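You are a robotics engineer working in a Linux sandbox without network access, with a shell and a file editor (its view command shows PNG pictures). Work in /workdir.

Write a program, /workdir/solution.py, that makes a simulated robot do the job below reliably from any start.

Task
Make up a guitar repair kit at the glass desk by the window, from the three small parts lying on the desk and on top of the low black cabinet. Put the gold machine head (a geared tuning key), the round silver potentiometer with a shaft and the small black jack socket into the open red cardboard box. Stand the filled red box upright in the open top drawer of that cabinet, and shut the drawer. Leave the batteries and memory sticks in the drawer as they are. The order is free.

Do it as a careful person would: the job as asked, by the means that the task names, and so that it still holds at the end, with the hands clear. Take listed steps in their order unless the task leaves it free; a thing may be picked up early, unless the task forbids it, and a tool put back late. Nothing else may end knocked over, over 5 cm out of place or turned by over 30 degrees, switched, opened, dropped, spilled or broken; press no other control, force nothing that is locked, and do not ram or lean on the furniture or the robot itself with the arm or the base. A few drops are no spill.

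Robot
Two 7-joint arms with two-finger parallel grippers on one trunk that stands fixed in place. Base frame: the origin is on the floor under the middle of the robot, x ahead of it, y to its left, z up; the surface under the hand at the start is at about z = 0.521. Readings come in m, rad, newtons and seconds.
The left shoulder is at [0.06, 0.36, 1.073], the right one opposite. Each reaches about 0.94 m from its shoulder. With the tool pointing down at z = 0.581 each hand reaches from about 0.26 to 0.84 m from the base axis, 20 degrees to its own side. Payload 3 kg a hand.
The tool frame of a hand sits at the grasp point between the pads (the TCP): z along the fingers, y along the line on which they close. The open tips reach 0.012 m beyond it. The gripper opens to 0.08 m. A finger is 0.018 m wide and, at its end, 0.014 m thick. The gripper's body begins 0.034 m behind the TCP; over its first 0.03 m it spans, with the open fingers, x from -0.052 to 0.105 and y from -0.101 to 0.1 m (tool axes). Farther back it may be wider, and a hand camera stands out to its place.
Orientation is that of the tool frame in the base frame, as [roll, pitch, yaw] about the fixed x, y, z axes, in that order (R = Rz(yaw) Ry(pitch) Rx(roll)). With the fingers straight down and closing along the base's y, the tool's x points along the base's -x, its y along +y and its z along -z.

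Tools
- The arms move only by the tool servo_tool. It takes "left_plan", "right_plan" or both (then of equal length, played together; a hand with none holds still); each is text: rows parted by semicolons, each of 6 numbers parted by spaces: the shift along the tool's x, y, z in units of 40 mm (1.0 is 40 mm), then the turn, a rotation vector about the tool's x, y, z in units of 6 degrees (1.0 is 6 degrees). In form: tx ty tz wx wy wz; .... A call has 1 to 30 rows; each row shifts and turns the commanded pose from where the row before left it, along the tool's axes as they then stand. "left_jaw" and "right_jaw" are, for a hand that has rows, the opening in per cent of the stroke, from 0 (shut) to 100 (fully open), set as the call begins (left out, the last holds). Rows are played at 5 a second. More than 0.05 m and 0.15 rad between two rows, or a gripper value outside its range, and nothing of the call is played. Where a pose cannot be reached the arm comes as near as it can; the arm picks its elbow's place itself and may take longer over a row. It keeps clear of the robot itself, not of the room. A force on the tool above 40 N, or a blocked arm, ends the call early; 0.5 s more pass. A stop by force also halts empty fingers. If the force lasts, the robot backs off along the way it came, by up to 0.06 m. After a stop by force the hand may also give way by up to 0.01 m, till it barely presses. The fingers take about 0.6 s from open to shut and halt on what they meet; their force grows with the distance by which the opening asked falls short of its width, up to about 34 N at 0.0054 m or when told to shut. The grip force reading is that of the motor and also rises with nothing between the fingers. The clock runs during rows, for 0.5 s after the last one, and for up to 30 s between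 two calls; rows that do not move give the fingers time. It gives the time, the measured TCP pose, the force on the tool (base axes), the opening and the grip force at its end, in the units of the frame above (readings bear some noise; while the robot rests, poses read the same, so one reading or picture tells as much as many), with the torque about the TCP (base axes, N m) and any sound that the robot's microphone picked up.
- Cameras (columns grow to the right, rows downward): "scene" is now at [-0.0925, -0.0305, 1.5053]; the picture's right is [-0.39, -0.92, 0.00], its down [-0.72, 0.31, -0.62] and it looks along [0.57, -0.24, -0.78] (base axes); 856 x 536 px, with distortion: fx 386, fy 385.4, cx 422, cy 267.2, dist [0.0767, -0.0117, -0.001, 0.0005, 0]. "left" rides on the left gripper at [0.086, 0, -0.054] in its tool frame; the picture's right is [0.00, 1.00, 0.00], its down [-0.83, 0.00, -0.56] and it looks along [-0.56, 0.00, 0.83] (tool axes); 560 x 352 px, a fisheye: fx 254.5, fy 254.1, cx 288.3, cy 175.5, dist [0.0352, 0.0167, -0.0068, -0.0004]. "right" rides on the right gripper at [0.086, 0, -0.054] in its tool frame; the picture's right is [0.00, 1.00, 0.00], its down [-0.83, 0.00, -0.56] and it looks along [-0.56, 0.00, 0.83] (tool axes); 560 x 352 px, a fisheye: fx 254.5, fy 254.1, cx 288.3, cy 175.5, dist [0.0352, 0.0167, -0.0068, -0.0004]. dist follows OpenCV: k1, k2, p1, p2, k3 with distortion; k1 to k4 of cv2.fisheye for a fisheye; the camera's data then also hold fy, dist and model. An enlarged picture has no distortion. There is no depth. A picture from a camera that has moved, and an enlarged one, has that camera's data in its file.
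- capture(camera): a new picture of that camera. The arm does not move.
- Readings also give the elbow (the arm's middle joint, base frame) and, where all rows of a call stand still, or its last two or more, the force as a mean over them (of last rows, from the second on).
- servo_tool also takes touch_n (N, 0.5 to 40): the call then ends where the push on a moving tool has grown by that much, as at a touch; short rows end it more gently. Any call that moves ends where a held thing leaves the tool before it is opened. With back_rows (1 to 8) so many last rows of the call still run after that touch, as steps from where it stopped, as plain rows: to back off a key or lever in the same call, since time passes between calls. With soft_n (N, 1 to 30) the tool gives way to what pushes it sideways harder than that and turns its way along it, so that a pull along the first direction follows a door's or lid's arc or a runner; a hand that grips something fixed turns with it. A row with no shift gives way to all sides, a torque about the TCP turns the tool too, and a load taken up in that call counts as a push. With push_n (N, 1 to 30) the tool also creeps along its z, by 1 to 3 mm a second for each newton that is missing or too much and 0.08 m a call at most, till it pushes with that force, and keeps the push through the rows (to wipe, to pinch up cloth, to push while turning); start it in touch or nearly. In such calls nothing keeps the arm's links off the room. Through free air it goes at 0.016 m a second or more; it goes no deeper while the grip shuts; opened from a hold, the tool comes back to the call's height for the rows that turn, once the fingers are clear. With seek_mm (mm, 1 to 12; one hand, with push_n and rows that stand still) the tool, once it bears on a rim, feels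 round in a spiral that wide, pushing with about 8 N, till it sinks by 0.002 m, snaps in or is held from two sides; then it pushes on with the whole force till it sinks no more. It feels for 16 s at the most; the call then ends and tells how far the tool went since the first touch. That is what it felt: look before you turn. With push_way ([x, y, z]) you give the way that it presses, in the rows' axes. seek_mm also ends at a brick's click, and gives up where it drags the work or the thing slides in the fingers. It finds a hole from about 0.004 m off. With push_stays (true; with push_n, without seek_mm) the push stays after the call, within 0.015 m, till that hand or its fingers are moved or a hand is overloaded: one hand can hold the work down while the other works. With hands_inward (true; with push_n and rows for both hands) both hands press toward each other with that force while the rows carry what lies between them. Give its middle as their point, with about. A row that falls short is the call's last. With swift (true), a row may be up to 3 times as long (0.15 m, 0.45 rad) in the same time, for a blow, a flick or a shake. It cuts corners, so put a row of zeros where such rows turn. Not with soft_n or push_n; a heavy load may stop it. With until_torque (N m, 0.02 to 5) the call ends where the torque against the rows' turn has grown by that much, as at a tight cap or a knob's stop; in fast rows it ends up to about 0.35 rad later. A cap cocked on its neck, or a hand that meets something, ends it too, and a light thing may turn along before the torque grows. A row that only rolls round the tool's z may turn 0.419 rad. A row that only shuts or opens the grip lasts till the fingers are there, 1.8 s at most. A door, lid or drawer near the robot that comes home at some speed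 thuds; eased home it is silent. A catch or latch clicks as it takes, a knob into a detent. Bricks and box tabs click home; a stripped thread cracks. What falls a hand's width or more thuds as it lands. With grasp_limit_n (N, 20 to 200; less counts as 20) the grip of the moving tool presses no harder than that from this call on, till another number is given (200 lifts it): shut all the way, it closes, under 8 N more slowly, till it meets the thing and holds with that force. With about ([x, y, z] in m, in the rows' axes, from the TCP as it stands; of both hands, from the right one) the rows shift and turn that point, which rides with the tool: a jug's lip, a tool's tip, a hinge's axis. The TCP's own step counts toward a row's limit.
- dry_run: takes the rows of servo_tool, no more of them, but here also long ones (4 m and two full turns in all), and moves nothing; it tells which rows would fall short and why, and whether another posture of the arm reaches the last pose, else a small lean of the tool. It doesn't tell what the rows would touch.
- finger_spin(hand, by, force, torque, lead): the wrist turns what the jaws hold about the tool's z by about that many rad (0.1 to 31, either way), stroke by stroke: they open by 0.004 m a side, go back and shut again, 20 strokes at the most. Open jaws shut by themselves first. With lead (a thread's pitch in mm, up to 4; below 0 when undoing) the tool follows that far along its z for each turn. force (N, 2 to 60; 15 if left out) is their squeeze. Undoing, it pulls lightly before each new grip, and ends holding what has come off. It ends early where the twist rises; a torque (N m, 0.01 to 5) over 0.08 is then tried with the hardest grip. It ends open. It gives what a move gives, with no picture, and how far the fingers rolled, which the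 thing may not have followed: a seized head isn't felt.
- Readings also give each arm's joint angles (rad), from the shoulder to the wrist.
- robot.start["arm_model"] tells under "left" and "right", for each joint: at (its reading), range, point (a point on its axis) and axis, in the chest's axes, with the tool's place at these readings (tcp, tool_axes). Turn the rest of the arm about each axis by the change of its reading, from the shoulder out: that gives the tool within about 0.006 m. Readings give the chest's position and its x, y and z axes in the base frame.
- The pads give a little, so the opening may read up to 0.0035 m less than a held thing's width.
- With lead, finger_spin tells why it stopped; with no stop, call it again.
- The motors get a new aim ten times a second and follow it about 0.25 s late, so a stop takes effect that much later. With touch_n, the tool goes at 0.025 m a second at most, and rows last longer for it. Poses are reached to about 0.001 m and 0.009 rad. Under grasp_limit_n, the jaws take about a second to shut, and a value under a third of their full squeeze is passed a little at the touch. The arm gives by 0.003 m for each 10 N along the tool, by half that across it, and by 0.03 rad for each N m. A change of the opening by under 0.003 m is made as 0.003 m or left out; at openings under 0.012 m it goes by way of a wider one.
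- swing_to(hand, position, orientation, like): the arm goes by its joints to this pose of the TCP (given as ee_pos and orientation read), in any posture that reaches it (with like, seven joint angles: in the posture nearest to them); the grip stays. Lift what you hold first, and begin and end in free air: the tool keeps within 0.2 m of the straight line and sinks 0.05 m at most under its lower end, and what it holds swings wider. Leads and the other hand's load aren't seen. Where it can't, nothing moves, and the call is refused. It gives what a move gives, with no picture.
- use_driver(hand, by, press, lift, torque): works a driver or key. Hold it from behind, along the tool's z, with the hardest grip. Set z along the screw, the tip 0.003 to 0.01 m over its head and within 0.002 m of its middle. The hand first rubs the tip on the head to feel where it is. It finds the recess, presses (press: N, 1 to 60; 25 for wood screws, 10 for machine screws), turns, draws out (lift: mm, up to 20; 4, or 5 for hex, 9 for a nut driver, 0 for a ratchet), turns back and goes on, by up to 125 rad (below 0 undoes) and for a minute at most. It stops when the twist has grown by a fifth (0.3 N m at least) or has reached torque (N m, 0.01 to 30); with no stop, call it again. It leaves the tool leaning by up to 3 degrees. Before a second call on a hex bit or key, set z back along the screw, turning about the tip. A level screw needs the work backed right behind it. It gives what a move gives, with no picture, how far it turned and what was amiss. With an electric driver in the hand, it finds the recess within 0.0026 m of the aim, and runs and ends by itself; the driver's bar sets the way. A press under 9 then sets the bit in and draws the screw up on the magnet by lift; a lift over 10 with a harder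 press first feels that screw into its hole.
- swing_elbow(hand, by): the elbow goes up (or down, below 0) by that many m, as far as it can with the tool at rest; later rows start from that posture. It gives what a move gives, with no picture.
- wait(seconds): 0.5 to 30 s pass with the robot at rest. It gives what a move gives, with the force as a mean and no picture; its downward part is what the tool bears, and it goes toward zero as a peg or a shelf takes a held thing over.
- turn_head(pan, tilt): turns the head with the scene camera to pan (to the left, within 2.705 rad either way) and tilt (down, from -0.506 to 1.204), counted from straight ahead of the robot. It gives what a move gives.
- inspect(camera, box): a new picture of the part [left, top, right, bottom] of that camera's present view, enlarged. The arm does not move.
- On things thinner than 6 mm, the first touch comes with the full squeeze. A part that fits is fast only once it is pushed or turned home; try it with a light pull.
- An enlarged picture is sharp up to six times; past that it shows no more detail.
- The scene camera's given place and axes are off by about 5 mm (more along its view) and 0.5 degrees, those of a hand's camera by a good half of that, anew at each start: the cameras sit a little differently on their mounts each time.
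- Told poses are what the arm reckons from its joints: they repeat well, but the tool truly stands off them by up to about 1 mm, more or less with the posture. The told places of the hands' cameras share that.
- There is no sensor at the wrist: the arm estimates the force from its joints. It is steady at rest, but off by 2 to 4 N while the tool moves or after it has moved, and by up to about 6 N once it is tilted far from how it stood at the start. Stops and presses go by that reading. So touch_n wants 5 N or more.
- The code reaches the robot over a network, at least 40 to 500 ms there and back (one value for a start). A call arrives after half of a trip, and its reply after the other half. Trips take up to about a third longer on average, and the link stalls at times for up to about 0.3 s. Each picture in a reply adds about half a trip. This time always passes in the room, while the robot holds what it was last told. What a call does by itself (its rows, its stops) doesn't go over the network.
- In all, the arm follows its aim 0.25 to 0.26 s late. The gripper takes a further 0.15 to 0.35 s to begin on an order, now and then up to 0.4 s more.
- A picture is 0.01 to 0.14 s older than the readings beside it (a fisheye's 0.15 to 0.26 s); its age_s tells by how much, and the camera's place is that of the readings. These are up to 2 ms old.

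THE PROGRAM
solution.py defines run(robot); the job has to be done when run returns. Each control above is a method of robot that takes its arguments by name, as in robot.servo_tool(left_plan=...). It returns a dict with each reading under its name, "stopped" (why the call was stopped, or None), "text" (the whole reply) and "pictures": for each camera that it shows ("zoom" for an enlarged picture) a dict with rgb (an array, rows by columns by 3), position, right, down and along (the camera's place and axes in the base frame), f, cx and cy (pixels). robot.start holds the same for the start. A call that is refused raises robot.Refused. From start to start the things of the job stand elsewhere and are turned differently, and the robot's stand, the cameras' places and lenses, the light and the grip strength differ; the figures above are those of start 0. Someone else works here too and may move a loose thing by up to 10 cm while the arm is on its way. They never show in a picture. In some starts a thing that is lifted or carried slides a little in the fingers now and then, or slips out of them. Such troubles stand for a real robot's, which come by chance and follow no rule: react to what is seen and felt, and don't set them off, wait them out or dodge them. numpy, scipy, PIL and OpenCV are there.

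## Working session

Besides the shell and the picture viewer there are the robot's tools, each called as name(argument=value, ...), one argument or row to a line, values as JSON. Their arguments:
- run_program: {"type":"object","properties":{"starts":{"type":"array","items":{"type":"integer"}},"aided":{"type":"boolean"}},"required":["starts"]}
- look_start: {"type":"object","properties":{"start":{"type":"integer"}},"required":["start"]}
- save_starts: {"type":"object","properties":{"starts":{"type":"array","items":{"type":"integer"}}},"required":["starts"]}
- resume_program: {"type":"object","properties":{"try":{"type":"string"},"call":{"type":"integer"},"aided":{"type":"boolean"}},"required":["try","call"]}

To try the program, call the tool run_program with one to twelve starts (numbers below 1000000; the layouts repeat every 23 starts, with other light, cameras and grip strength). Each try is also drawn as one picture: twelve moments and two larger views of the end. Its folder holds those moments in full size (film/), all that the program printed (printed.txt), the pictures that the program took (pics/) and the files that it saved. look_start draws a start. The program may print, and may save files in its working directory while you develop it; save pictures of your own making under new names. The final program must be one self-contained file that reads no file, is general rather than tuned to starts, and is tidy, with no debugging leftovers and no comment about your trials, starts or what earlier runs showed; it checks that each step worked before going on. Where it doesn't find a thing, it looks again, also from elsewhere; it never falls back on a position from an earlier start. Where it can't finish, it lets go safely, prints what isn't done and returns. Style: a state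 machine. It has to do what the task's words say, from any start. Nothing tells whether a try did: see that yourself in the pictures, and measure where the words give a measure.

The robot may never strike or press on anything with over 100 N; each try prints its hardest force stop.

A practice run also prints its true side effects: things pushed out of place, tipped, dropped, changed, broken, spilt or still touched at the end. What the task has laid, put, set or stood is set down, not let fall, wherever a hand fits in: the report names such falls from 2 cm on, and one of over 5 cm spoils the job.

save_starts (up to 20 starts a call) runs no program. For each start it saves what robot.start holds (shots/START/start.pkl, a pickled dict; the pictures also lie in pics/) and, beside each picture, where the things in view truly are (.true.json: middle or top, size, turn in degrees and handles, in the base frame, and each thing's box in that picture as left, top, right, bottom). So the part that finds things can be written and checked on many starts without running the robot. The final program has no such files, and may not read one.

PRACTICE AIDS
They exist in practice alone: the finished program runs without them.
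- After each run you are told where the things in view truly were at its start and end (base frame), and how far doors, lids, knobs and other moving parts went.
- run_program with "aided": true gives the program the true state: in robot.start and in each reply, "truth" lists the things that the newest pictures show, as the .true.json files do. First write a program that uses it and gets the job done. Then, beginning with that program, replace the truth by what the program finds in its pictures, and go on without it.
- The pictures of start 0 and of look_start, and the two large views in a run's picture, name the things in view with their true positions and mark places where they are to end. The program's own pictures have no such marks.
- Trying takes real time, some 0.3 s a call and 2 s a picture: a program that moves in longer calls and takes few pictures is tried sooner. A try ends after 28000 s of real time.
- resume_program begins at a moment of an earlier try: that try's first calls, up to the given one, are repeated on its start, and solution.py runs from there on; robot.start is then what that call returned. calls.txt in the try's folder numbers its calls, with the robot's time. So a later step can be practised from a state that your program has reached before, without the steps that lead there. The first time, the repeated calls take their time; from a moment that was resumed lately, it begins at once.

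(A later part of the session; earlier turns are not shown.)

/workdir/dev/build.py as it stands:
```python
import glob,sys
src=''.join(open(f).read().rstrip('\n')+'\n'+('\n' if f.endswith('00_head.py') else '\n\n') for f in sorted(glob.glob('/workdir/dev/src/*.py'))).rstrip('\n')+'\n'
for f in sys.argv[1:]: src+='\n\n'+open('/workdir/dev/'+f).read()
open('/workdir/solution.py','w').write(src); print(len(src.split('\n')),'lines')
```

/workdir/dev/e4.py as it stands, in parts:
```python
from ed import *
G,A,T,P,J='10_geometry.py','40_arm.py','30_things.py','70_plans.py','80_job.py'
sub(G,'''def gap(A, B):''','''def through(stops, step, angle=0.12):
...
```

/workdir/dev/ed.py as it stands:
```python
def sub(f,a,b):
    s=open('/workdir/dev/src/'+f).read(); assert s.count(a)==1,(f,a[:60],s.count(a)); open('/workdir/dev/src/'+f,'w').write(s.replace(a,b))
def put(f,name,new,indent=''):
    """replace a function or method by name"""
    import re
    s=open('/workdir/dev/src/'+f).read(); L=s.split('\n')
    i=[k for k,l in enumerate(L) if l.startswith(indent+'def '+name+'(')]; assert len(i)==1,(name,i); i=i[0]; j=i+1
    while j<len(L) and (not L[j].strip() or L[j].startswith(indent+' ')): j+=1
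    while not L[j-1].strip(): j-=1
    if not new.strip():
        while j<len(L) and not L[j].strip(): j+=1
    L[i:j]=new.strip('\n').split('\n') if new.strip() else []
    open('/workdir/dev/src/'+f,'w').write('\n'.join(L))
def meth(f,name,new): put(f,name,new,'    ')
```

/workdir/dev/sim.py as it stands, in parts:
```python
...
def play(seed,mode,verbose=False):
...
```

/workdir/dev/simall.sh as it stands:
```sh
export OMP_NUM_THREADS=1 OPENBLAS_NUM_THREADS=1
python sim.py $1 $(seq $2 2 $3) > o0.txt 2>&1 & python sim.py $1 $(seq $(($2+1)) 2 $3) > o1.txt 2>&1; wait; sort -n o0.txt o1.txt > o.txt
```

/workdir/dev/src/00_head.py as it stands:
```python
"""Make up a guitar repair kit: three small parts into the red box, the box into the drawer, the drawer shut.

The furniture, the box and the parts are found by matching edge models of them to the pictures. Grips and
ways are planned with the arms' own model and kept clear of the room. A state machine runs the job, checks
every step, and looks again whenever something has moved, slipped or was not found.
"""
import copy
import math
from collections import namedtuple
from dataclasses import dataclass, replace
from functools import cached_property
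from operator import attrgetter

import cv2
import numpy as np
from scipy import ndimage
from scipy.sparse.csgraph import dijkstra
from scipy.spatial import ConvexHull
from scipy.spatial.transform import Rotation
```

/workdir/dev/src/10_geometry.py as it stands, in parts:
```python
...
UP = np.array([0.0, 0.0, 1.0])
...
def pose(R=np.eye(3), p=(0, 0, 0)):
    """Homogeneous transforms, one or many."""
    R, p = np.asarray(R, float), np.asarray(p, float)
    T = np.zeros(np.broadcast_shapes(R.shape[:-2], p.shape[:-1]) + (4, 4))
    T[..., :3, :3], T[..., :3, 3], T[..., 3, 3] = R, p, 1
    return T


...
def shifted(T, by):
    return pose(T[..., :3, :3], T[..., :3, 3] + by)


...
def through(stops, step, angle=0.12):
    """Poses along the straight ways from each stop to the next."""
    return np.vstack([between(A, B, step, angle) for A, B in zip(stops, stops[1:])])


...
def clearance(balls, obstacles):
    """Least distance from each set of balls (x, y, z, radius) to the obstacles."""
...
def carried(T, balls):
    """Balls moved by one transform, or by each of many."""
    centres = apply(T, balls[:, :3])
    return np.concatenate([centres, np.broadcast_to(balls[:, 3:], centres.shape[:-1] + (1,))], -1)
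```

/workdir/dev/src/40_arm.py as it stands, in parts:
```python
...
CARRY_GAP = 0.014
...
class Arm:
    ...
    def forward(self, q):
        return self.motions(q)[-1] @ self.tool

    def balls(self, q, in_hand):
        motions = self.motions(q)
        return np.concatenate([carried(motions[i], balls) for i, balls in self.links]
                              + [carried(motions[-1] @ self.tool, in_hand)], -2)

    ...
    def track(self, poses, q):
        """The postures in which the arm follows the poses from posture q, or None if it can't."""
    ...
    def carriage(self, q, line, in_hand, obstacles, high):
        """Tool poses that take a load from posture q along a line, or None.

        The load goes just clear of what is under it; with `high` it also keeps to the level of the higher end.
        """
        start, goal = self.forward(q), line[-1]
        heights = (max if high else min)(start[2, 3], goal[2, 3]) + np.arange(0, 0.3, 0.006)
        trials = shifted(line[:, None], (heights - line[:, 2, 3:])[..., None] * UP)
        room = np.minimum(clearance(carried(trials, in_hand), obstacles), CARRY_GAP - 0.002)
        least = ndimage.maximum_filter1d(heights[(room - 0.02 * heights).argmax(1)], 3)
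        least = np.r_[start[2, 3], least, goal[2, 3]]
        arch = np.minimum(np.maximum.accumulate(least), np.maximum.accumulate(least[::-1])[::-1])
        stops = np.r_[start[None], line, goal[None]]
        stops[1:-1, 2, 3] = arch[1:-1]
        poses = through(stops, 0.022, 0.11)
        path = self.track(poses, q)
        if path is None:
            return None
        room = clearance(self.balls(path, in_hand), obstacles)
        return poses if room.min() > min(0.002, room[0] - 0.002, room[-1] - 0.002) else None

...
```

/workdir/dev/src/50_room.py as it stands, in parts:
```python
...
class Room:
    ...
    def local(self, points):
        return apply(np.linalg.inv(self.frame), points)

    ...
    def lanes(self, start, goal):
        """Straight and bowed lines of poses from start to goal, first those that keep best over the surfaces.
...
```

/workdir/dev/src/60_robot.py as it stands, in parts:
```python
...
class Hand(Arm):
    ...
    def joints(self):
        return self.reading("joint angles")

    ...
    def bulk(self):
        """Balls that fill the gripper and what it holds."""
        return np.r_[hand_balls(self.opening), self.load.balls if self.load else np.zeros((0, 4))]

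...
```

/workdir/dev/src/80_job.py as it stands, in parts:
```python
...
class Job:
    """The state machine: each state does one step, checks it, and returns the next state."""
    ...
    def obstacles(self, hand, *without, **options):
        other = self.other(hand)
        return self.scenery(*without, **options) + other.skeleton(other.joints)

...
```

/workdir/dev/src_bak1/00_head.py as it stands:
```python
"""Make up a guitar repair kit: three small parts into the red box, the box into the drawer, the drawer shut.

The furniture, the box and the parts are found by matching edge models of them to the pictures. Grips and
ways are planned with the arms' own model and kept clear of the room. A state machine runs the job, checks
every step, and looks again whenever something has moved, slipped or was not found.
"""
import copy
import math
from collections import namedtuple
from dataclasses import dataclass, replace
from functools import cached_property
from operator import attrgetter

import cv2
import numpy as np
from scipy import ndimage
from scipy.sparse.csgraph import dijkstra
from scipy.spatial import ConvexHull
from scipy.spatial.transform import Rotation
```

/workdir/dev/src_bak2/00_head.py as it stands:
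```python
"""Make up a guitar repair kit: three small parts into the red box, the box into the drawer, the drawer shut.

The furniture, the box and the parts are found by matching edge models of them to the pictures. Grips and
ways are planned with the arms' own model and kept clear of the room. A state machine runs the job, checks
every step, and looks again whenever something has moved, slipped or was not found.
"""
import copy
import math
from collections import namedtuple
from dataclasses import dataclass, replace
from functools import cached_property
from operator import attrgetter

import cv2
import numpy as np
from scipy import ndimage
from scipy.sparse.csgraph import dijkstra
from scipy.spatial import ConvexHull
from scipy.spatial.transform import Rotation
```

```bash
cd /workdir/dev; python build.py; awk 'length>120' ../solution.py; python -m pyflakes ../solution.py 2>&1 | head; python - <<'E'
import re,collections
s=open('/workdir/solution.py').read()
names=set(re.findall(r'def (\w+)',s))|set(re.findall(r'^([A-Z_]{2,})\b',s,re.M))|set(re.findall(r'self\.(\w+)',s))
print([n for n in names if len(re.findall(r'\b'+n+r'\b',s))<2])
E
timeout 560 bash simall.sh 1 0 22; cut -c1-230 o.txt
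```

```text
1890 lines
python3.13: No module named pyflakes
[]
0 ok 24s pick:lj pick:lp pick:lp pick:lp pick:rm pick:lp stow:r ['slip potentiometer', 'fall 23', 'moved potentiometer', 'moved potentiometer']  
1 ok 17s STAGE:l pick:lj pick:lp pick:lp pick:rm stow:r ['moved potentiometer']  
2 ok 19s STAGE:l pick:lj pick:lj pick:lp pick:rm pick:rm stow:r ['moved jack socket', 'moved machine head']  
3 ok 19s pick:lj pick:lj pick:lp pick:rm STAGE:r pick:lj stow:r ['moved jack socket', 'moved jack socket']  
4 ok 18s pick:lj pick:lj pick:lp pick:rm stow:r stow:r ['moved jack socket', 'moved red box'] ['hit22(servo -6 #68)'] 
5 ok 29s pick:lj pick:lj pick:lp pick:lp STAGE:r pick:rj pick:rm draw pick:rm stow:r ['moved jack socket', 'slip jack socket', 'fall 95', 'moved potentiometer']  
6 ok 23s STAGE:r pick:lj pick:lp pick:rm pick:rm stow:r ['slip red box', 'fall 14', 'moved machine head']  
7 FAIL 348s pick:lj pick:lj pick:lp pick:lj stow:r pick:rm pick:rm STAGE:r pick:rm draw pick:rm pick:rm pick:rm pick:rm pick:rm pick:rm pick:rm pick:rm pick:rm pick:rm pick:rm pick:rm pick:rm draw pick:rm draw pick:rm pick:rm pick
8 ok 16s STAGE:l pick:lj draw pick:lj pick:lp stow:r pick:rm ['moved red box'] ['hit21(servo -11 #13)'] 
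9 ok 20s pick:lj pick:lp pick:lp stow:r pick:rm draw pick:rm ['moved potentiometer', 'slip machine head']  ["The machine head left the hand at the box's mouth and lies nowhere outside it."]
10 ok 20s pick:lj pick:lp pick:lp pick:rm stow:r stow:r ['moved potentiometer', 'slip potentiometer', 'moved red box'] ['hit23(servo -5 #65)'] ["The potentiometer left the hand at the box's mouth and lies nowhere outside it."]
11 ok 16s STAGE:l pick:lj pick:lp pick:rm draw pick:rm stow:r   
12 ok 19s pick:lj pick:lp pick:lp pick:rm stow:r ['moved potentiometer']  
13 ok 22s pick:lj STAGE:l pick:lj pick:lj pick:lj pick:lp pick:rm stow:r ['slip jack socket', 'fall 104', 'moved jack socket', 'moved jack socket'] ['crush#44 [-57.  28.  -6.   1.]'] ['pick_part: the jack socket is not where it wa
14 ok 15s STAGE:r pick:lj pick:lp pick:rm stow:r ['slip potentiometer']  ["The potentiometer left the hand at the box's mouth and lies nowhere outside it."]
15 ok 19s STAGE:l pick:lj pick:lj pick:lp pick:rm pick:lj stow:r ['moved jack socket', 'moved jack socket', 'slip potentiometer']  ["The potentiometer left the hand at the box's mouth and lies nowhere outside it."]
16 ok 24s pick:lj pick:lj pick:lp pick:lp STAGE:l pick:lm draw pick:lm stow:l ['moved jack socket', 'slip potentiometer', 'fall 14']  
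17 ok 24s pick:lj pick:lp pick:rm pick:rm pick:rm draw pick:rm pick:rm stow:r ['moved machine head', 'moved machine head', 'slip machine head', 'fall 19']  
18 ok 16s pick:lj pick:lj pick:lp pick:lp pick:rm stow:r ['moved jack socket', 'moved potentiometer']  
19 ok 15s STAGE:l pick:lj pick:lp pick:lp stow:r pick:rm ['moved potentiometer']  
20 ok 17s STAGE:r STAGE:r STAGE:r pick:lj pick:lp pick:rm draw pick:rm stow:r ['moved red box', 'moved red box'] ['hit22(servo -5 #12)'] 
21 ok 14s STAGE:r pick:lj pick:lp pick:rj pick:rm stow:r ['slip jack socket', 'fall 15']  
22 ok 13s pick:lj pick:lp pick:lm stow:l   
```

```bash
cd /workdir/dev; grep "^7 " o.txt; grep "^13 " o.txt
```

```text
7 FAIL 348s pick:lj pick:lj pick:lp pick:lj stow:r pick:rm pick:rm STAGE:r pick:rm draw pick:rm pick:rm pick:rm pick:rm pick:rm pick:rm pick:rm pick:rm pick:rm pick:rm pick:rm pick:rm pick:rm draw pick:rm draw pick:rm pick:rm pick:rm ['moved jack socket', 'moved jack socket', 'slip machine head', 'fall 178']  ['pick_part: the right hand has no grip on the machine head', 'put_part: there is no way to carry the machine head', 'Not done: the machine head is not known to be in the box; the box is not in the drawer; the drawer is not shut.']
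13 ok 22s pick:lj STAGE:l pick:lj pick:lj pick:lj pick:lp pick:rm stow:r ['slip jack socket', 'fall 104', 'moved jack socket', 'moved jack socket'] ['crush#44 [-57.  28.  -6.   1.]'] ['pick_part: the jack socket is not where it was']
```

```bash
cd /workdir/dev; export OMP_NUM_THREADS=1 OPENBLAS_NUM_THREADS=1; cat > t48.py <<'E'
import sim
from sim import *
import sys
carry=Job.carry
n=[0]
def c(self,hand,ways):
    try: return carry(self,hand,ways)
    except Setback as e:
        if 'no way' in str(e):
            print('NOWAY',len(ways),'hand',self.room.local(hand.pose[:3,3]).round(3),'z',hand.pose[:3,2].round(2),'q',hand.joints.round(2),'box',self.room.local(self.box.spot).round(3),file=sys.stderr)
            if n[0]==0: pickle.dump((hand.joints,ways,self.obstacles(hand),hand.bulk()),open('noway.pkl','wb'))
            for way in ways[:3]:
                for line in self.room.lanes(hand.pose,way.hover)[:4]:
                    start,goal=hand.pose,line[-1]; in_hand=hand.bulk(); obstacles=self.obstacles(hand)
                    heights = min(start[2, 3], goal[2, 3]) + np.arange(0, 0.3, 0.006)
                    trials = shifted(line[:, None], (heights - line[:, 2, 3:])[..., None] * UP)
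                    room = np.minimum(clearance(carried(trials, in_hand), obstacles), CARRY_GAP - 0.002)
                    least = ndimage.maximum_filter1d(heights[(room - 0.02 * heights).argmax(1)], 3)
                    least = np.r_[start[2, 3], least, goal[2, 3]]
                    arch = np.minimum(np.maximum.accumulate(least), np.maximum.accumulate(least[::-1])[::-1])
                    stops = np.r_[start[None], line, goal[None]]
                    stops[1:-1, 2, 3] = arch[1:-1]
                    poses = through(stops, 0.022, 0.11)
                    path=hand.track(poses,hand.joints)
                    if path is None: print('  track fails',file=sys.stderr); continue
                    r=clearance(hand.balls(path,in_hand),obstacles); i=r.argmin()
                    print('  min',r.min().round(3),i,len(r),self.room.local(hand.forward(path[i])[:3,3]).round(3),np.argmin([clearance(hand.balls(path[i],in_hand),[o]) for o in obstacles]),file=sys.stderr)
            n[0]+=1
            if n[0]>1: raise KeyboardInterrupt
        raise
Job.carry=c
play(7,1)
E
timeout 300 python t48.py 2>&1 | tail -40
```

```text
  min -0.007 36 39 [-0.073  0.332  0.865] 22
  min -0.007 36 39 [-0.073  0.332  0.865] 22
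  min -0.007 39 44 [-0.056  0.316  0.865] 22
  track fails
  track fails
  track fails
  track fails
  min -0.007 34 39 [-0.053  0.303  0.865] 22
  min -0.007 29 38 [-0.085  0.257  0.865] 22
  min -0.007 36 39 [-0.073  0.332  0.865] 22
  min -0.007 39 44 [-0.056  0.316  0.865] 22
Traceback (most recent call last):
  File "/workdir/dev/t48.py", line 7, in c
    try: return carry(self,hand,ways)
                ~~~~~^^^^^^^^^^^^^^^^
  File "/workdir/dev/src/80_job.py", line 600, in carry
    raise Setback(f"there is no way to carry the {load.thing.name}")
lib.Setback: there is no way to carry the machine head

During handling of the above exception, another exception occurred:

Traceback (most recent call last):
  File "/workdir/dev/t48.py", line 32, in <module>
    play(7,1)
    ~~~~^^^^^
  File "/workdir/dev/sim.py", line 125, in play
    try: job.run()
         ~~~~~~~^^
  File "/workdir/dev/src/80_job.py", line 25, in run
    state = state()
  File "/workdir/dev/sim.py", line 120, in g
    def g(): steps.append({'pick_part':'pick','stage_box':'STAGE','stow_box':'stow'}.get(name,name[:4])+(':'+job.hand.name[0]+(job.part.name[0] if name=='pick_part' else '') if name in('pick_part','stage_box','stow_box') else '')); return f()
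                                                                                                                                                                                                                                               ~^^
  File "/workdir/dev/src/80_job.py", line 194, in put_part
    self.carry(hand, drops(hand, box.pose, avoid, self.obstacles(hand, box)))
    ~~~~~~~~~~^^^^^^^^^^^^^^^^^^^^^^^^^^^^^^^^^^^^^^^^^^^^^^^^^^^^^^^^^^^^^^^
  File "/workdir/dev/t48.py", line 29, in c
    if n[0]>1: raise KeyboardInterrupt
               ^^^^^^^^^^^^^^^^^^^^^^^
KeyboardInterrupt
```

```bash
cd /workdir/dev; export OMP_NUM_THREADS=1 OPENBLAS_NUM_THREADS=1; python - <<'E'
s=open('t48.py').read()
s=s.replace("np.argmin([clearance(hand.balls(path[i],in_hand),[o]) for o in obstacles]),file","np.argmin([clearance(hand.balls(path[i],in_hand),[o]) for o in obstacles]),'ball',np.argmin([clearance(b[None],obstacles) for b in hand.balls(path[i],in_hand)]),path[i].round(2),'planned',way.posture.round(2),file").replace("n[0]>1","n[0]>0")
s=s.replace("            if n[0]==0:","            print([ (i,o[0][:3,3].round(2),o[1].round(2),round(o[2],3)) for i,o in enumerate(self.obstacles(hand)) if i>=20],file=sys.stderr)\n            if n[0]==0:")
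open('t48.py','w').write(s)
E
timeout 300 python t48.py 2>&1 | grep -v "^ *File\|\^\^" | cut -c1-1500 | head -20
```

```text
NOWAY 8 hand [-0.124  0.007  0.571] z [ 0. -0. -1.] q [-0.04  1.13  0.    1.78 -0.01  0.23 -1.89] box [-0.073  0.332  0.75 ]
[(20, array([ 0.66, -0.39,  0.51]), array([0.19, 0.15, 0.01]), 0.0), (21, array([ 0.79, -0.39,  0.52]), array([0.06, 0.15, 0.02]), 0.0), (22, array([ 0.69, -0.06,  0.79]), array([0.07, 0.03, 0.04]), 0.007), (23, array([-0.21,  0.  ,  0.38]), array([0.38, 0.48, 0.38]), 0.0), (24, array([-0.19,  0.  ,  1.1 ]), array([0. , 0. , 0.4]), 0.12), (25, array([0.06, 0.36, 0.81]), array([0.  , 0.  , 0.14]), 0.075), (26, array([ 0.06, -0.36,  0.81]), array([0.  , 0.  , 0.14]), 0.075), (27, array([0.03, 0.32, 1.23]), array([0.  , 0.  , 0.16]), 0.09), (28, array([0.12, 0.44, 1.35]), array([0. , 0. , 0.2]), 0.1), (29, array([0.28, 0.62, 1.26]), array([0.  , 0.  , 0.07]), 0.11), (30, array([0.3 , 0.65, 1.15]), array([0.  , 0.  , 0.05]), 0.11)]
  min -0.007 34 39 [-0.053  0.303  0.865] 22 ball 104 [ 0.15  0.74  0.3   1.56 -0.26  0.88 -2.52] planned [ 0.45  0.65  0.    1.6   0.    0.89 -2.71]
  min -0.007 37 40 [-0.073  0.332  0.865] 22 ball 107 [ 0.18  0.72  0.32  1.59 -0.27  0.87 -2.56] planned [ 0.45  0.65  0.    1.6   0.    0.89 -2.71]
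  min -0.007 37 40 [-0.073  0.332  0.865] 22 ball 107 [ 0.18  0.72  0.32  1.59 -0.28  0.87 -2.56] planned [ 0.45  0.65  0.    1.6   0.    0.89 -2.71]
  min -0.007 39 44 [-0.056  0.316  0.865] 22 ball 104 [ 0.18  0.74  0.29  1.55 -0.26  0.89 -2.55] planned [ 0.45  0.65  0.    1.6   0.    0.89 -2.71]
  min -0.007 35 41 [-0.044  0.298  0.865] 22 ball 107 [ 0.65  0.76 -0.33  1.52  0.29  0.9  -0.  ] planned [0.46 0.66 0.   1.58 0.   0.9  0.44]
  min -0.007 36 39 [-0.073  0.342  0.865] 22 ball 107 [ 0.77  0.75 -0.38  1.57  0.33  0.89  0.25] planned [0.46 0.66 0.   1.58 0.   0.9  0.44]
  min -0.007 36 39 [-0.073  0.342  0.865] 22 ball 104 [ 0.79  0.75 -0.41  1.57  0.35  0.89  0.24] planned [0.46 0.66 0.   1.58 0.   0.9  0.44]
  min -0.007 41 44 [-0.073  0.342  0.865] 22 ball 107 [ 0.74  0.74 -0.35  1.57  0.3   0.88  0.27] planned [0.46 0.66 0.   1.58 0.   0.9  0.44]
  min -0.007 34 39 [-0.053  0.303  0.865] 22 ball 104 [ 0.2   0.73  0.24  1.56 -0.21  0.88 -2.3 ] planned [ 0.45  0.65  0.    1.6   0.    0.89 -2.45]
  min -0.007 30 39 [-0.085  0.257  0.865] 22 ball 107 [ 0.16  0.59  0.21  1.79 -0.17  0.77 -2.2 ] planned [ 0.45  0.65  0.    1.6   0.    0.89 -2.45]
  min -0.007 37 40 [-0.073  0.332  0.865] 22 ball 107 [ 0.22  0.71  0.26  1.6  -0.23  0.86 -2.32] planned [ 0.45  0.65  0.    1.6   0.    0.89 -2.45]
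  min -0.007 39 44 [-0.056  0.316  0.865] 22 ball 104 [ 0.22  0.74  0.24  1.55 -0.21  0.88 -2.32] planned [ 0.45  0.65  0.    1.6   0.    0.89 -2.45]
Traceback (most recent call last):
lib.Setback: there is no way to carry the machine head

During handling of the above exception, another exception occurred:
```

```bash
cd /workdir/dev; python - <<'E'
from ed import *
sub('40_arm.py','''        heights = (max if high else min)(start[2, 3], goal[2, 3]) + np.arange(0, 0.3, 0.006)
''','''        lower, higher = sorted((start[2, 3], goal[2, 3]))
        heights = np.arange(higher if high else lower, higher + 0.24, 0.006)
''')
E
export OMP_NUM_THREADS=1 OPENBLAS_NUM_THREADS=1; nproc; timeout 200 python sim.py 1 7 | cut -c1-400; (bash simall.sh 1 23 114; cp o.txt o_m1.txt; bash simall.sh 2 200 291; cp o.txt o_m2.txt) > /dev/null 2>&1 &
```

```text
1
7 ok 39s pick:lj pick:lj pick:lp pick:lj stow:r pick:rm pick:rm STAGE:r pick:rm draw pick:rm stow:r ['moved jack socket', 'moved jack socket', 'slip machine head', 'fall 178']  ['pick_part: the right hand has no grip on the machine head']
```

```bash
cd /workdir/dev; python build.py; cp ../solution.py final_v2.py
```

```text
1891 lines
```

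run_program(
  starts=[112,113,114,115,116,117,118,119,120,121,122,123],
)

```text
start 112: the program ran to its end; ended at 394 s after 178 calls; force stops 0; side effects: none; picture: runs/025_start112/film.png
truly, at the start (base frame, m): spare machine head middle [0.88, -0.29, 0.708], turned -69.0 degrees; tea box middle [0.671, -0.15, 0.789], turned -7.0 degrees; two hundred fifty k potentiometer middle [0.775, 0.259, 0.765], turned 98.0 degrees; jack socket middle [0.738, 0.305, 0.758], turned -96.0 degrees; vcab top [0.629, -0.438, 0.521], turned -90.0 degrees; vase cabinet top drawer middle [0.57, -0.438, 0.563], slid to 0.3 (shut 0.0, open 0.328)
truly, at the end (base frame, m): spare machine head middle [0.9, -0.429, 0.542], turned 70.0 degrees; tea box middle [0.868, -0.438, 0.56], turned 179.0 degrees; vase cabinet top drawer middle [0.87, -0.438, 0.563], slid to -0.0 (shut 0.0, open 0.328); computer mouse middle [0.355, 0.725, 0.675], turned 20.0 degrees
truly, parts that move: vase cabinet top drawer slides from 0 (shut) to 328 (open) mm: 300 at the start, -0 to 300 on the way, -0 at the end; printer power button slides from 0 (shut) to 2 (open) mm: -0 at the start, -0 to -0 on the way, -0 at the end; desk lamp switch turns from -7 (shut) to 7 (open) degrees: 7 at the start, 7 to 7 on the way, 7 at the end; outer tower top drawer slides from 0 (shut) to 296 (open) mm: 0 at the start, 0 to 0 on the way, 0 at the end; desk lamp arm turns from -25 (shut) to 20 (open) degrees: -0 at the start, -0 to -0 on the way, -0 at the end; inner tower top drawer slides from 0 (shut) to 296 (open) mm: 0 at the start, 0 to 0 on the way, 0 at the end; vase cabinet middle drawer slides from 0 (shut) to 328 (open) mm: 0 at the start, 0 to 0 on the way, 0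 at the end; vase cabinet lock turns from 0 (shut) to 90 (open) degrees: 0 at the start, 0 to 0 on the way, 0 at the end
The kit is in the drawer and the drawer is shut.

start 113: the program ran to its end; ended at 323 s after 165 calls; force stops 0; side effects: none; picture: runs/025_start113/film.png
truly, at the start (base frame, m): spare machine head middle [0.82, -0.509, 0.708], turned -60.0 degrees; tea box middle [0.716, -0.237, 0.789], turned -177.0 degrees; two hundred fifty k potentiometer middle [0.745, 0.062, 0.765], turned 122.0 degrees; jack socket middle [0.845, 0.047, 0.758], turned -141.0 degrees; vcab top [0.629, -0.538, 0.521], turned -90.0 degrees; vase cabinet top drawer middle [0.57, -0.538, 0.563], slid to 0.3 (shut 0.0, open 0.328); desk lamp arm middle [0.963, -0.011, 1.136], turned to -0.0 degrees (shut -25.0, open 20.0)
truly, at the end (base frame, m): spare machine head middle [0.868, -0.554, 0.552], turned -90.0 degrees; tea box middle [0.861, -0.532, 0.56], turned 180.0 degrees; vase cabinet top drawer middle [0.87, -0.538, 0.563], slid to -0.0 (shut 0.0, open 0.328); computer mouse middle [0.355, 0.625, 0.675], turned 20.0 degrees
truly, parts that move: vase cabinet top drawer slides from 0 (shut) to 328 (open) mm: 300 at the start, -0 to 300 on the way, -0 at the end; desk lamp arm turns from -25 (shut) to 20 (open) degrees: -0 at the start, -0 to -0 on the way, -0 at the end; printer power button slides from 0 (shut) to 2 (open) mm: -0 at the start, -0 to -0 on the way, -0 at the end; desk lamp switch turns from -7 (shut) to 7 (open) degrees: 7 at the start, 7 to 7 on the way, 7 at the end; outer tower top drawer slides from 0 (shut) to 296 (open) mm: 0 at the start, 0 to 0 on the way, 0 at the end; monitor power button slides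 from 0 (shut) to 2 (open) mm: -0 at the start, -0 to -0 on the way, -0 at the end; inner tower top drawer slides from 0 (shut) to 296 (open) mm: 0 at the start, 0 to 0 on the way, 0 at the end; vase cabinet middle drawer slides from 0 (shut) to 328 (open) mm: 0 at the start, 0 to 0 on the way, 0 at the end
The kit is in the drawer and the drawer is shut.

start 114: the program ran to its end; ended at 383 s after 191 calls; force stops 0; side effects: none; picture: runs/025_start114/film.png
truly, at the start (base frame, m): spare machine head middle [0.702, 0.766, 0.708], turned 65.0 degrees; tea box middle [0.363, 0.852, 0.789], turned -121.0 degrees; two hundred fifty k potentiometer middle [-0.007, 1.132, 0.765], turned -167.0 degrees; jack socket middle [0.063, 1.017, 0.758], turned 67.0 degrees; vcab top [0.472, 0.559, 0.521], turned -45.0 degrees; vase cabinet top drawer middle [0.43, 0.518, 0.563], slid to 0.3 (shut 0.0, open 0.328); desk lamp switch middle [0.394, 1.05, 0.791], turned to 7.0 degrees (shut -7.0, open 7.0)
truly, at the end (base frame, m): spare machine head middle [0.646, 0.722, 0.555], turned -43.0 degrees; vase cabinet top drawer middle [0.642, 0.73, 0.563], slid to -0.0 (shut 0.0, open 0.328)
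truly, parts that move: vase cabinet top drawer slides from 0 (shut) to 328 (open) mm: 300 at the start, -0 to 300 on the way, -0 at the end; desk lamp switch turns from -7 (shut) to 7 (open) degrees: 7 at the start, 7 to 7 on the way, 7 at the end; desk lamp arm turns from -25 (shut) to 20 (open) degrees: -0 at the start, -0 to -0 on the way, -0 at the end; vase cabinet lock turns from 0 (shut) to 90 (open) degrees: -0 at the start, -0 to -0 on the way, 0 at the end; vase cabinet middle drawer slides from 0 (shut) to 328 (open) mm: 0 at the start, 0 to 0 on the way, 0 at the end; outer tower top drawer slides from 0 (shut) to 296 (open) mm: 0 at the start, 0 to 0 on the way, 0 at the end; inner tower top drawer slides from 0 (shut) to 296 (open) mm: 0 at the start, 0 to 0 on the way, 0 at the end; laminator heat knob turns from 0 (shut) to 270 (open) degrees: 0 at the start, 0 to 0 on the way, 0 at the end
put_part: the potentiometer slipped from the fingers
put_part: the potentiometer slipped from the fingers
The kit is in the drawer and the drawer is shut.

start 115: the program ran to its end; ended at 301 s after 157 calls; force stops 0; side effects: none; picture: runs/025_start115/film.png
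truly, at the start (base frame, m): spare machine head middle [0.767, -0.546, 0.708], turned 86.0 degrees; tea box middle [0.699, -0.05, 0.789], turned -157.0 degrees; two hundred fifty k potentiometer middle [0.62, 0.28, 0.765], turned 68.0 degrees; jack socket middle [0.756, 0.09, 0.758], turned -72.0 degrees; vcab top [0.579, -0.488, 0.521], turned -90.0 degrees; vase cabinet top drawer middle [0.52, -0.488, 0.563], slid to 0.3 (shut 0.0, open 0.328)
truly, at the end (base frame, m): spare machine head middle [0.805, -0.503, 0.55], turned 88.0 degrees; tea box middle [0.809, -0.484, 0.56], turned -180.0 degrees; vase cabinet top drawer middle [0.82, -0.488, 0.563], slid to -0.0 (shut 0.0, open 0.328)
truly, parts that move: vase cabinet top drawer slides from 0 (shut) to 328 (open) mm: 300 at the start, -0 to 300 on the way, -0 at the end; printer power button slides from 0 (shut) to 2 (open) mm: -0 at the start, -0 to -0 on the way, -0 at the end; desk lamp arm turns from -25 (shut) to 20 (open) degrees: -0 at the start, -0 to -0 on the way, -0 at the end; desk lamp switch turns from -7 (shut) to 7 (open) degrees: 7 at the start, 7 to 7 on the way, 7 at the end; inner tower top drawer slides from 0 (shut) to 296 (open) mm: 0 at the start, 0 to 0 on the way, 0 at the end; outer tower top drawer slides from 0 (shut) to 296 (open) mm: 0 at the start, 0 to 0 on the way, 0 at the end; printer paper cassette slides from 0 (shut) to 268 (open) mm: 0 at the start, 0 to 0 on the way, 0 at the end; vase cabinet middle drawer slides from 0 (shut) to 328 (open) mm: 0 at the start, 0 to 0 on the way, 0 at the end
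pick_part: the fingers missed the jack socket
The kit is in the drawer and the drawer is shut.

start 116: the program ran to its end; ended at 306 s after 165 calls; force stops 0; side effects: none; picture: runs/025_start116/film.png
truly, at the start (base frame, m): spare machine head middle [0.772, -0.51, 0.708], turned -148.0 degrees; tea box middle [0.748, 0.092, 0.789], turned -52.0 degrees; two hundred fifty k potentiometer middle [0.706, 0.266, 0.765], turned 41.0 degrees; jack socket middle [0.666, 0.321, 0.758], turned 126.0 degrees; vcab top [0.579, -0.388, 0.521], turned -90.0 degrees; vase cabinet top drawer middle [0.52, -0.388, 0.563], slid to 0.3 (shut 0.0, open 0.328); desk lamp arm middle [0.913, 0.139, 1.136], turned to -0.0 degrees (shut -25.0, open 20.0)
truly, at the end (base frame, m): spare machine head middle [0.835, -0.392, 0.556], turned 74.0 degrees; tea box middle [0.821, -0.388, 0.56], turned 180.0 degrees; vase cabinet top drawer middle [0.82, -0.388, 0.563], slid to -0.0 (shut 0.0, open 0.328); printer power button middle [0.697, -0.78, 1.055], slid to -0.0 (shut 0.0, open 0.002)
truly, parts that move: vase cabinet top drawer slides from 0 (shut) to 328 (open) mm: 300 at the start, -0 to 300 on the way, -0 at the end; desk lamp arm turns from -25 (shut) to 20 (open) degrees: -0 at the start, -0 to -0 on the way, -0 at the end; printer power button slides from 0 (shut) to 2 (open) mm: -0 at the start, -0 to -0 on the way, -0 at the end; desk lamp switch turns from -7 (shut) to 7 (open) degrees: 7 at the start, 7 to 7 on the way, 7 at the end; outer tower top drawer slides from 0 (shut) to 296 (open) mm: 0 at the start, 0 to 0 on the way, 0 at the end; inner tower top drawer slides from 0 (shut) to 296 (open) mm: 0 at the start, 0 to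 0 on the way, 0 at the end; laminator heat knob turns from 0 (shut) to 270 (open) degrees: 0 at the start, 0 to 0 on the way, 0 at the end; vase cabinet middle drawer slides from 0 (shut) to 328 (open) mm: 0 at the start, 0 to 0 on the way, 0 at the end
The kit is in the drawer and the drawer is shut.

start 117: the program ran to its end; ended at 345 s after 167 calls; force stops 0; side effects: none; picture: runs/025_start117/film.png
truly, at the start (base frame, m): spare machine head middle [0.878, -0.257, 0.708], turned -10.0 degrees; tea box middle [0.836, 0.089, 0.789], turned -50.0 degrees; two hundred fifty k potentiometer middle [0.879, 0.366, 0.765], turned 67.0 degrees; jack socket middle [0.849, 0.262, 0.758], turned 162.0 degrees; vcab top [0.729, -0.338, 0.521], turned -90.0 degrees; vase cabinet top drawer middle [0.67, -0.338, 0.563], slid to 0.3 (shut 0.0, open 0.328)
truly, at the end (base frame, m): spare machine head middle [0.955, -0.339, 0.554], turned -92.0 degrees; tea box middle [0.961, -0.336, 0.56], turned 180.0 degrees; vase cabinet top drawer middle [0.97, -0.338, 0.563], slid to -0.0 (shut 0.0, open 0.328)
truly, parts that move: vase cabinet top drawer slides from 0 (shut) to 328 (open) mm: 300 at the start, -0 to 300 on the way, -0 at the end; printer power button slides from 0 (shut) to 2 (open) mm: -0 at the start, -0 to -0 on the way, -0 at the end; desk lamp arm turns from -25 (shut) to 20 (open) degrees: -0 at the start, -0 to -0 on the way, -0 at the end; desk lamp switch turns from -7 (shut) to 7 (open) degrees: 7 at the start, 7 to 7 on the way, 7 at the end; outer tower top drawer slides from 0 (shut) to 296 (open) mm: 0 at the start, 0 to 0 on the way, 0 at the end; inner tower top drawer slides from 0 (shut) to 296 (open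) mm: 0 at the start, 0 to 0 on the way, 0 at the end; vase cabinet middle drawer slides from 0 (shut) to 328 (open) mm: 0 at the start, 0 to 0 on the way, 0 at the end; vase cabinet lock turns from 0 (shut) to 90 (open) degrees: 0 at the start, 0 to 0 on the way, 0 at the end
The kit is in the drawer and the drawer is shut.

start 118: the program ran to its end; ended at 365 s after 181 calls; force stops 0; side effects: none; picture: runs/025_start118/film.png
truly, at the start (base frame, m): spare machine head middle [0.794, -0.431, 0.708], turned 180.0 degrees; tea box middle [0.71, -0.109, 0.789], turned -107.0 degrees; two hundred fifty k potentiometer middle [0.578, 0.347, 0.765], turned 89.0 degrees; jack socket middle [0.835, 0.331, 0.758], turned 144.0 degrees; vcab top [0.579, -0.438, 0.521], turned -90.0 degrees; vase cabinet top drawer middle [0.52, -0.438, 0.563], slid to 0.3 (shut 0.0, open 0.328)
truly, at the end (base frame, m): spare machine head middle [0.805, -0.43, 0.564], turned -79.0 degrees; tea box middle [0.814, -0.433, 0.56], turned -178.0 degrees; vase cabinet top drawer middle [0.82, -0.438, 0.563], slid to -0.0 (shut 0.0, open 0.328); printer power button middle [0.697, -0.83, 1.055], slid to -0.0 (shut 0.0, open 0.002)
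truly, parts that move: vase cabinet top drawer slides from 0 (shut) to 328 (open) mm: 300 at the start, -0 to 300 on the way, -0 at the end; printer power button slides from 0 (shut) to 2 (open) mm: -0 at the start, -0 to -0 on the way, -0 at the end; desk lamp switch turns from -7 (shut) to 7 (open) degrees: 7 at the start, 7 to 7 on the way, 7 at the end; desk lamp arm turns from -25 (shut) to 20 (open) degrees: -0 at the start, -0 to -0 on the way, -0 at the end; outer tower top drawer slides from 0 (shut) to 296 (open) mm: 0 at the start, 0 to 0 on the way, 0 at the end; monitor power button slides from 0 (shut) to 2 (open) mm: -0 at the start, -0 to -0 on the way, -0 at the end; inner tower top drawer slides from 0 (shut) to 296 (open) mm: 0 at the start, 0 to 0 on the way, 0 at the end; vase cabinet middle drawer slides from 0 (shut) to 328 (open) mm: 0 at the start, 0 to 0 on the way, 0 at the end
put_part: the potentiometer slipped from the fingers
put_part: the potentiometer slipped from the fingers
The kit is in the drawer and the drawer is shut.

start 119: the program ran to its end; ended at 256 s after 133 calls; force stops 0; side effects: none; picture: runs/025_start119/film.png
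truly, at the start (base frame, m): spare machine head middle [0.779, -0.347, 0.708], turned -7.0 degrees; tea box middle [0.59, 0.207, 0.789], turned 155.0 degrees; two hundred fifty k potentiometer middle [0.774, 0.143, 0.765], turned 85.0 degrees; jack socket middle [0.697, 0.289, 0.758], turned -39.0 degrees; vcab top [0.579, -0.388, 0.521], turned -90.0 degrees; vase cabinet top drawer middle [0.52, -0.388, 0.563], slid to 0.3 (shut 0.0, open 0.328); desk lamp switch middle [0.871, 0.014, 0.791], turned to 7.0 degrees (shut -7.0, open 7.0); desk lamp middle [0.913, 0.014, 0.933], turned 0.0 degrees
truly, at the end (base frame, m): spare machine head middle [0.82, -0.391, 0.558], turned 73.0 degrees; tea box middle [0.807, -0.386, 0.56], turned 180.0 degrees; vase cabinet top drawer middle [0.82, -0.388, 0.563], slid to -0.0 (shut 0.0, open 0.328); printer power button middle [0.697, -0.78, 1.055], slid to -0.0 (shut 0.0, open 0.002)
truly, parts that move: vase cabinet top drawer slides from 0 (shut) to 328 (open) mm: 300 at the start, -0 to 300 on the way, -0 at the end; desk lamp switch turns from -7 (shut) to 7 (open) degrees: 7 at the start, 7 to 7 on the way, 7 at the end; printer power button slides from 0 (shut) to 2 (open) mm: -0 at the start, -0 to -0 on the way, -0 at the end; desk lamp arm turns from -25 (shut) to 20 (open) degrees: -0 at the start, -0 to -0 on the way, -0 at the end; inner tower top drawer slides from 0 (shut) to 296 (open) mm: 0 at the start, 0 to 0 on the way, 0 at the end; outer tower top drawer slides from 0 (shut) to 296 (open) mm: 0 at the start, 0 to 0 on the way, 0 at the end; vase cabinet middle drawer slides from 0 (shut) to 328 (open) mm: 0 at the start, 0 to 0 on the way, 0 at the end; vase cabinet lock turns from 0 (shut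) to 90 (open) degrees: -0 at the start, -0 to -0 on the way, 0 at the end
The kit is in the drawer and the drawer is shut.

start 120: the program ran to its end; ended at 436 s after 214 calls; force stops 0; side effects: none; picture: runs/025_start120/film.png
truly, at the start (base frame, m): spare machine head middle [0.896, -0.646, 0.708], turned 130.0 degrees; tea box middle [0.565, -0.045, 0.789], turned 91.0 degrees; two hundred fifty k potentiometer middle [0.712, 0.16, 0.765], turned 123.0 degrees; jack socket middle [0.837, 0.12, 0.758], turned -78.0 degrees; vcab top [0.579, -0.488, 0.521], turned -90.0 degrees; vase cabinet top drawer middle [0.52, -0.488, 0.563], slid to 0.3 (shut 0.0, open 0.328); desk lamp arm middle [0.913, 0.039, 1.136], turned to -0.0 degrees (shut -25.0, open 20.0)
truly, at the end (base frame, m): spare machine head middle [0.818, -0.469, 0.537], turned 128.0 degrees; tea box middle [0.811, -0.49, 0.56], turned 0.0 degrees; vase cabinet top drawer middle [0.82, -0.488, 0.563], slid to -0.0 (shut 0.0, open 0.328)
truly, parts that move: vase cabinet top drawer slides from 0 (shut) to 328 (open) mm: 300 at the start, -0 to 300 on the way, -0 at the end; desk lamp arm turns from -25 (shut) to 20 (open) degrees: -0 at the start, -0 to -0 on the way, -0 at the end; printer power button slides from 0 (shut) to 2 (open) mm: -0 at the start, -0 to -0 on the way, -0 at the end; inner tower top drawer slides from 0 (shut) to 296 (open) mm: 0 at the start, 0 to 0 on the way, 0 at the end; desk lamp switch turns from -7 (shut) to 7 (open) degrees: 7 at the start, 7 to 7 on the way, 7 at the end; outer tower top drawer slides from 0 (shut) to 296 (open) mm: 0 at the start, 0 to 0 on the way, 0 at the end; printer paper cassette slides from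 0 (shut) to 268 (open) mm: 0 at the start, 0 to 0 on the way, 0 at the end; laminator heat knob turns from 0 (shut) to 270 (open) degrees: 0 at the start, 0 to 0 on the way, 0 at the end
pick_part: the fingers missed the jack socket
pick_part: the left hand has no grip on the jack socket
The kit is in the drawer and the drawer is shut.

start 121: the program ran to its end; ended at 309 s after 156 calls; force stops 0; side effects: none; picture: runs/025_start121/film.png
truly, at the start (base frame, m): spare machine head middle [0.834, -0.634, 0.708], turned 160.0 degrees; tea box middle [0.626, -0.192, 0.789], turned 127.0 degrees; two hundred fifty k potentiometer middle [0.555, 0.22, 0.765], turned -64.0 degrees; jack socket middle [0.772, 0.086, 0.758], turned -166.0 degrees; vcab top [0.579, -0.538, 0.521], turned -90.0 degrees; vase cabinet top drawer middle [0.52, -0.538, 0.563], slid to 0.3 (shut 0.0, open 0.328); desk lamp arm middle [0.913, -0.011, 1.136], turned to -0.0 degrees (shut -25.0, open 20.0); desk lamp switch middle [0.871, -0.136, 0.791], turned to 7.0 degrees (shut -7.0, open 7.0)
truly, at the end (base frame, m): spare machine head middle [0.844, -0.549, 0.542], turned 68.0 degrees; tea box middle [0.814, -0.537, 0.56], turned -180.0 degrees; vase cabinet top drawer middle [0.82, -0.538, 0.563], slid to -0.0 (shut 0.0, open 0.328); computer mouse middle [0.305, 0.625, 0.675], turned 20.0 degrees
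truly, parts that move: vase cabinet top drawer slides from 0 (shut) to 328 (open) mm: 300 at the start, -0 to 300 on the way, -0 at the end; desk lamp arm turns from -25 (shut) to 20 (open) degrees: -0 at the start, -0 to -0 on the way, -0 at the end; desk lamp switch turns from -7 (shut) to 7 (open) degrees: 7 at the start, 7 to 7 on the way, 7 at the end; outer tower top drawer slides from 0 (shut) to 296 (open) mm: 0 at the start, 0 to 0 on the way, 0 at the end; inner tower top drawer slides from 0 (shut) to 296 (open) mm: 0 at the start, 0 to 0 on the way, 0 at the end; monitor power button slides from 0 (shut) to 2 (open) mm: -0 at the start, -0 to -0 on the way, -0 at the end; printer paper cassette slides from 0 (shut) to 268 (open) mm: 0 at the start, 0 to 0 on the way, 0 at the end; vase cabinet middle drawer slides from 0 (shut) to 328 (open) mm: 0 at the start, 0 to 0 on the way, 0 at the end
The kit is in the drawer and the drawer is shut.

start 122: the program ran to its end; ended at 262 s after 140 calls; force stops 0; side effects: none; picture: runs/025_start122/film.png
truly, at the start (base frame, m): spare machine head middle [0.908, -0.389, 0.708], turned 136.0 degrees; tea box middle [0.698, 0.117, 0.789], turned -47.0 degrees; two hundred fifty k potentiometer middle [0.771, 0.319, 0.765], turned 57.0 degrees; jack socket middle [0.7, 0.269, 0.758], turned -153.0 degrees; vcab top [0.679, -0.388, 0.521], turned -90.0 degrees; vase cabinet top drawer middle [0.62, -0.388, 0.563], slid to 0.3 (shut 0.0, open 0.328)
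truly, at the end (base frame, m): spare machine head middle [0.912, -0.392, 0.552], turned 136.0 degrees; tea box middle [0.912, -0.384, 0.56], turned 0.0 degrees; vase cabinet top drawer middle [0.92, -0.388, 0.563], slid to -0.0 (shut 0.0, open 0.328)
truly, parts that move: vase cabinet top drawer slides from 0 (shut) to 328 (open) mm: 300 at the start, -0 to 300 on the way, -0 at the end; printer power button slides from 0 (shut) to 2 (open) mm: -0 at the start, -0 to -0 on the way, -0 at the end; desk lamp arm turns from -25 (shut) to 20 (open) degrees: -0 at the start, -0 to -0 on the way, -0 at the end; desk lamp switch turns from -7 (shut) to 7 (open) degrees: 7 at the start, 7 to 7 on the way, 7 at the end; inner tower top drawer slides from 0 (shut) to 296 (open) mm: 0 at the start, 0 to 0 on the way, 0 at the end; outer tower top drawer slides from 0 (shut) to 296 (open) mm: 0 at the start, 0 to 0 on the way, 0 at the end; vase cabinet lock turns from 0 (shut) to 90 (open) degrees: -0 at the start, -0 to -0 on the way, 0 at the end; vase cabinet middle drawer slides from 0 (shut) to 328 (open) mm: 0 at the start, 0 to 0 on the way, 0 at the end
The kit is in the drawer and the drawer is shut.

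start 123: the program ran to its end; ended at 309 s after 166 calls; force stops 0; side effects: none; picture: runs/025_start123/film.png
truly, at the start (base frame, m): spare machine head middle [0.918, -0.311, 0.708], turned 13.0 degrees; tea box middle [0.819, 0.026, 0.789], turned -174.0 degrees; two hundred fifty k potentiometer middle [0.787, 0.197, 0.765], turned -44.0 degrees; jack socket middle [0.949, 0.284, 0.758], turned -156.0 degrees; vcab top [0.679, -0.388, 0.521], turned -90.0 degrees; vase cabinet top drawer middle [0.62, -0.388, 0.563], slid to 0.3 (shut 0.0, open 0.328)
truly, at the end (base frame, m): spare machine head middle [0.915, -0.37, 0.545], turned 113.0 degrees; tea box middle [0.912, -0.384, 0.56], turned 179.0 degrees; vase cabinet top drawer middle [0.92, -0.388, 0.563], slid to -0.0 (shut 0.0, open 0.328)
truly, parts that move: vase cabinet top drawer slides from 0 (shut) to 328 (open) mm: 300 at the start, -0 to 300 on the way, -0 at the end; desk lamp arm turns from -25 (shut) to 20 (open) degrees: -0 at the start, -0 to -0 on the way, -0 at the end; desk lamp switch turns from -7 (shut) to 7 (open) degrees: 7 at the start, 7 to 7 on the way, 7 at the end; outer tower top drawer slides from 0 (shut) to 296 (open) mm: 0 at the start, 0 to 0 on the way, 0 at the end; inner tower top drawer slides from 0 (shut) to 296 (open) mm: 0 at the start, 0 to 0 on the way, 0 at the end; printer power button slides from 0 (shut) to 2 (open) mm: -0 at the start, -0 to -0 on the way, -0 at the end; vase cabinet lock turns from 0 (shut) to 90 (open) degrees: -0 at the start, -0 to -0 on the way, 0 at the end; vase cabinet middle drawer slides from 0 (shut) to 328 (open) mm: 0 at the start, 0 to 0 on the way, 0 at the end
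The kit is in the drawer and the drawer is shut.
```

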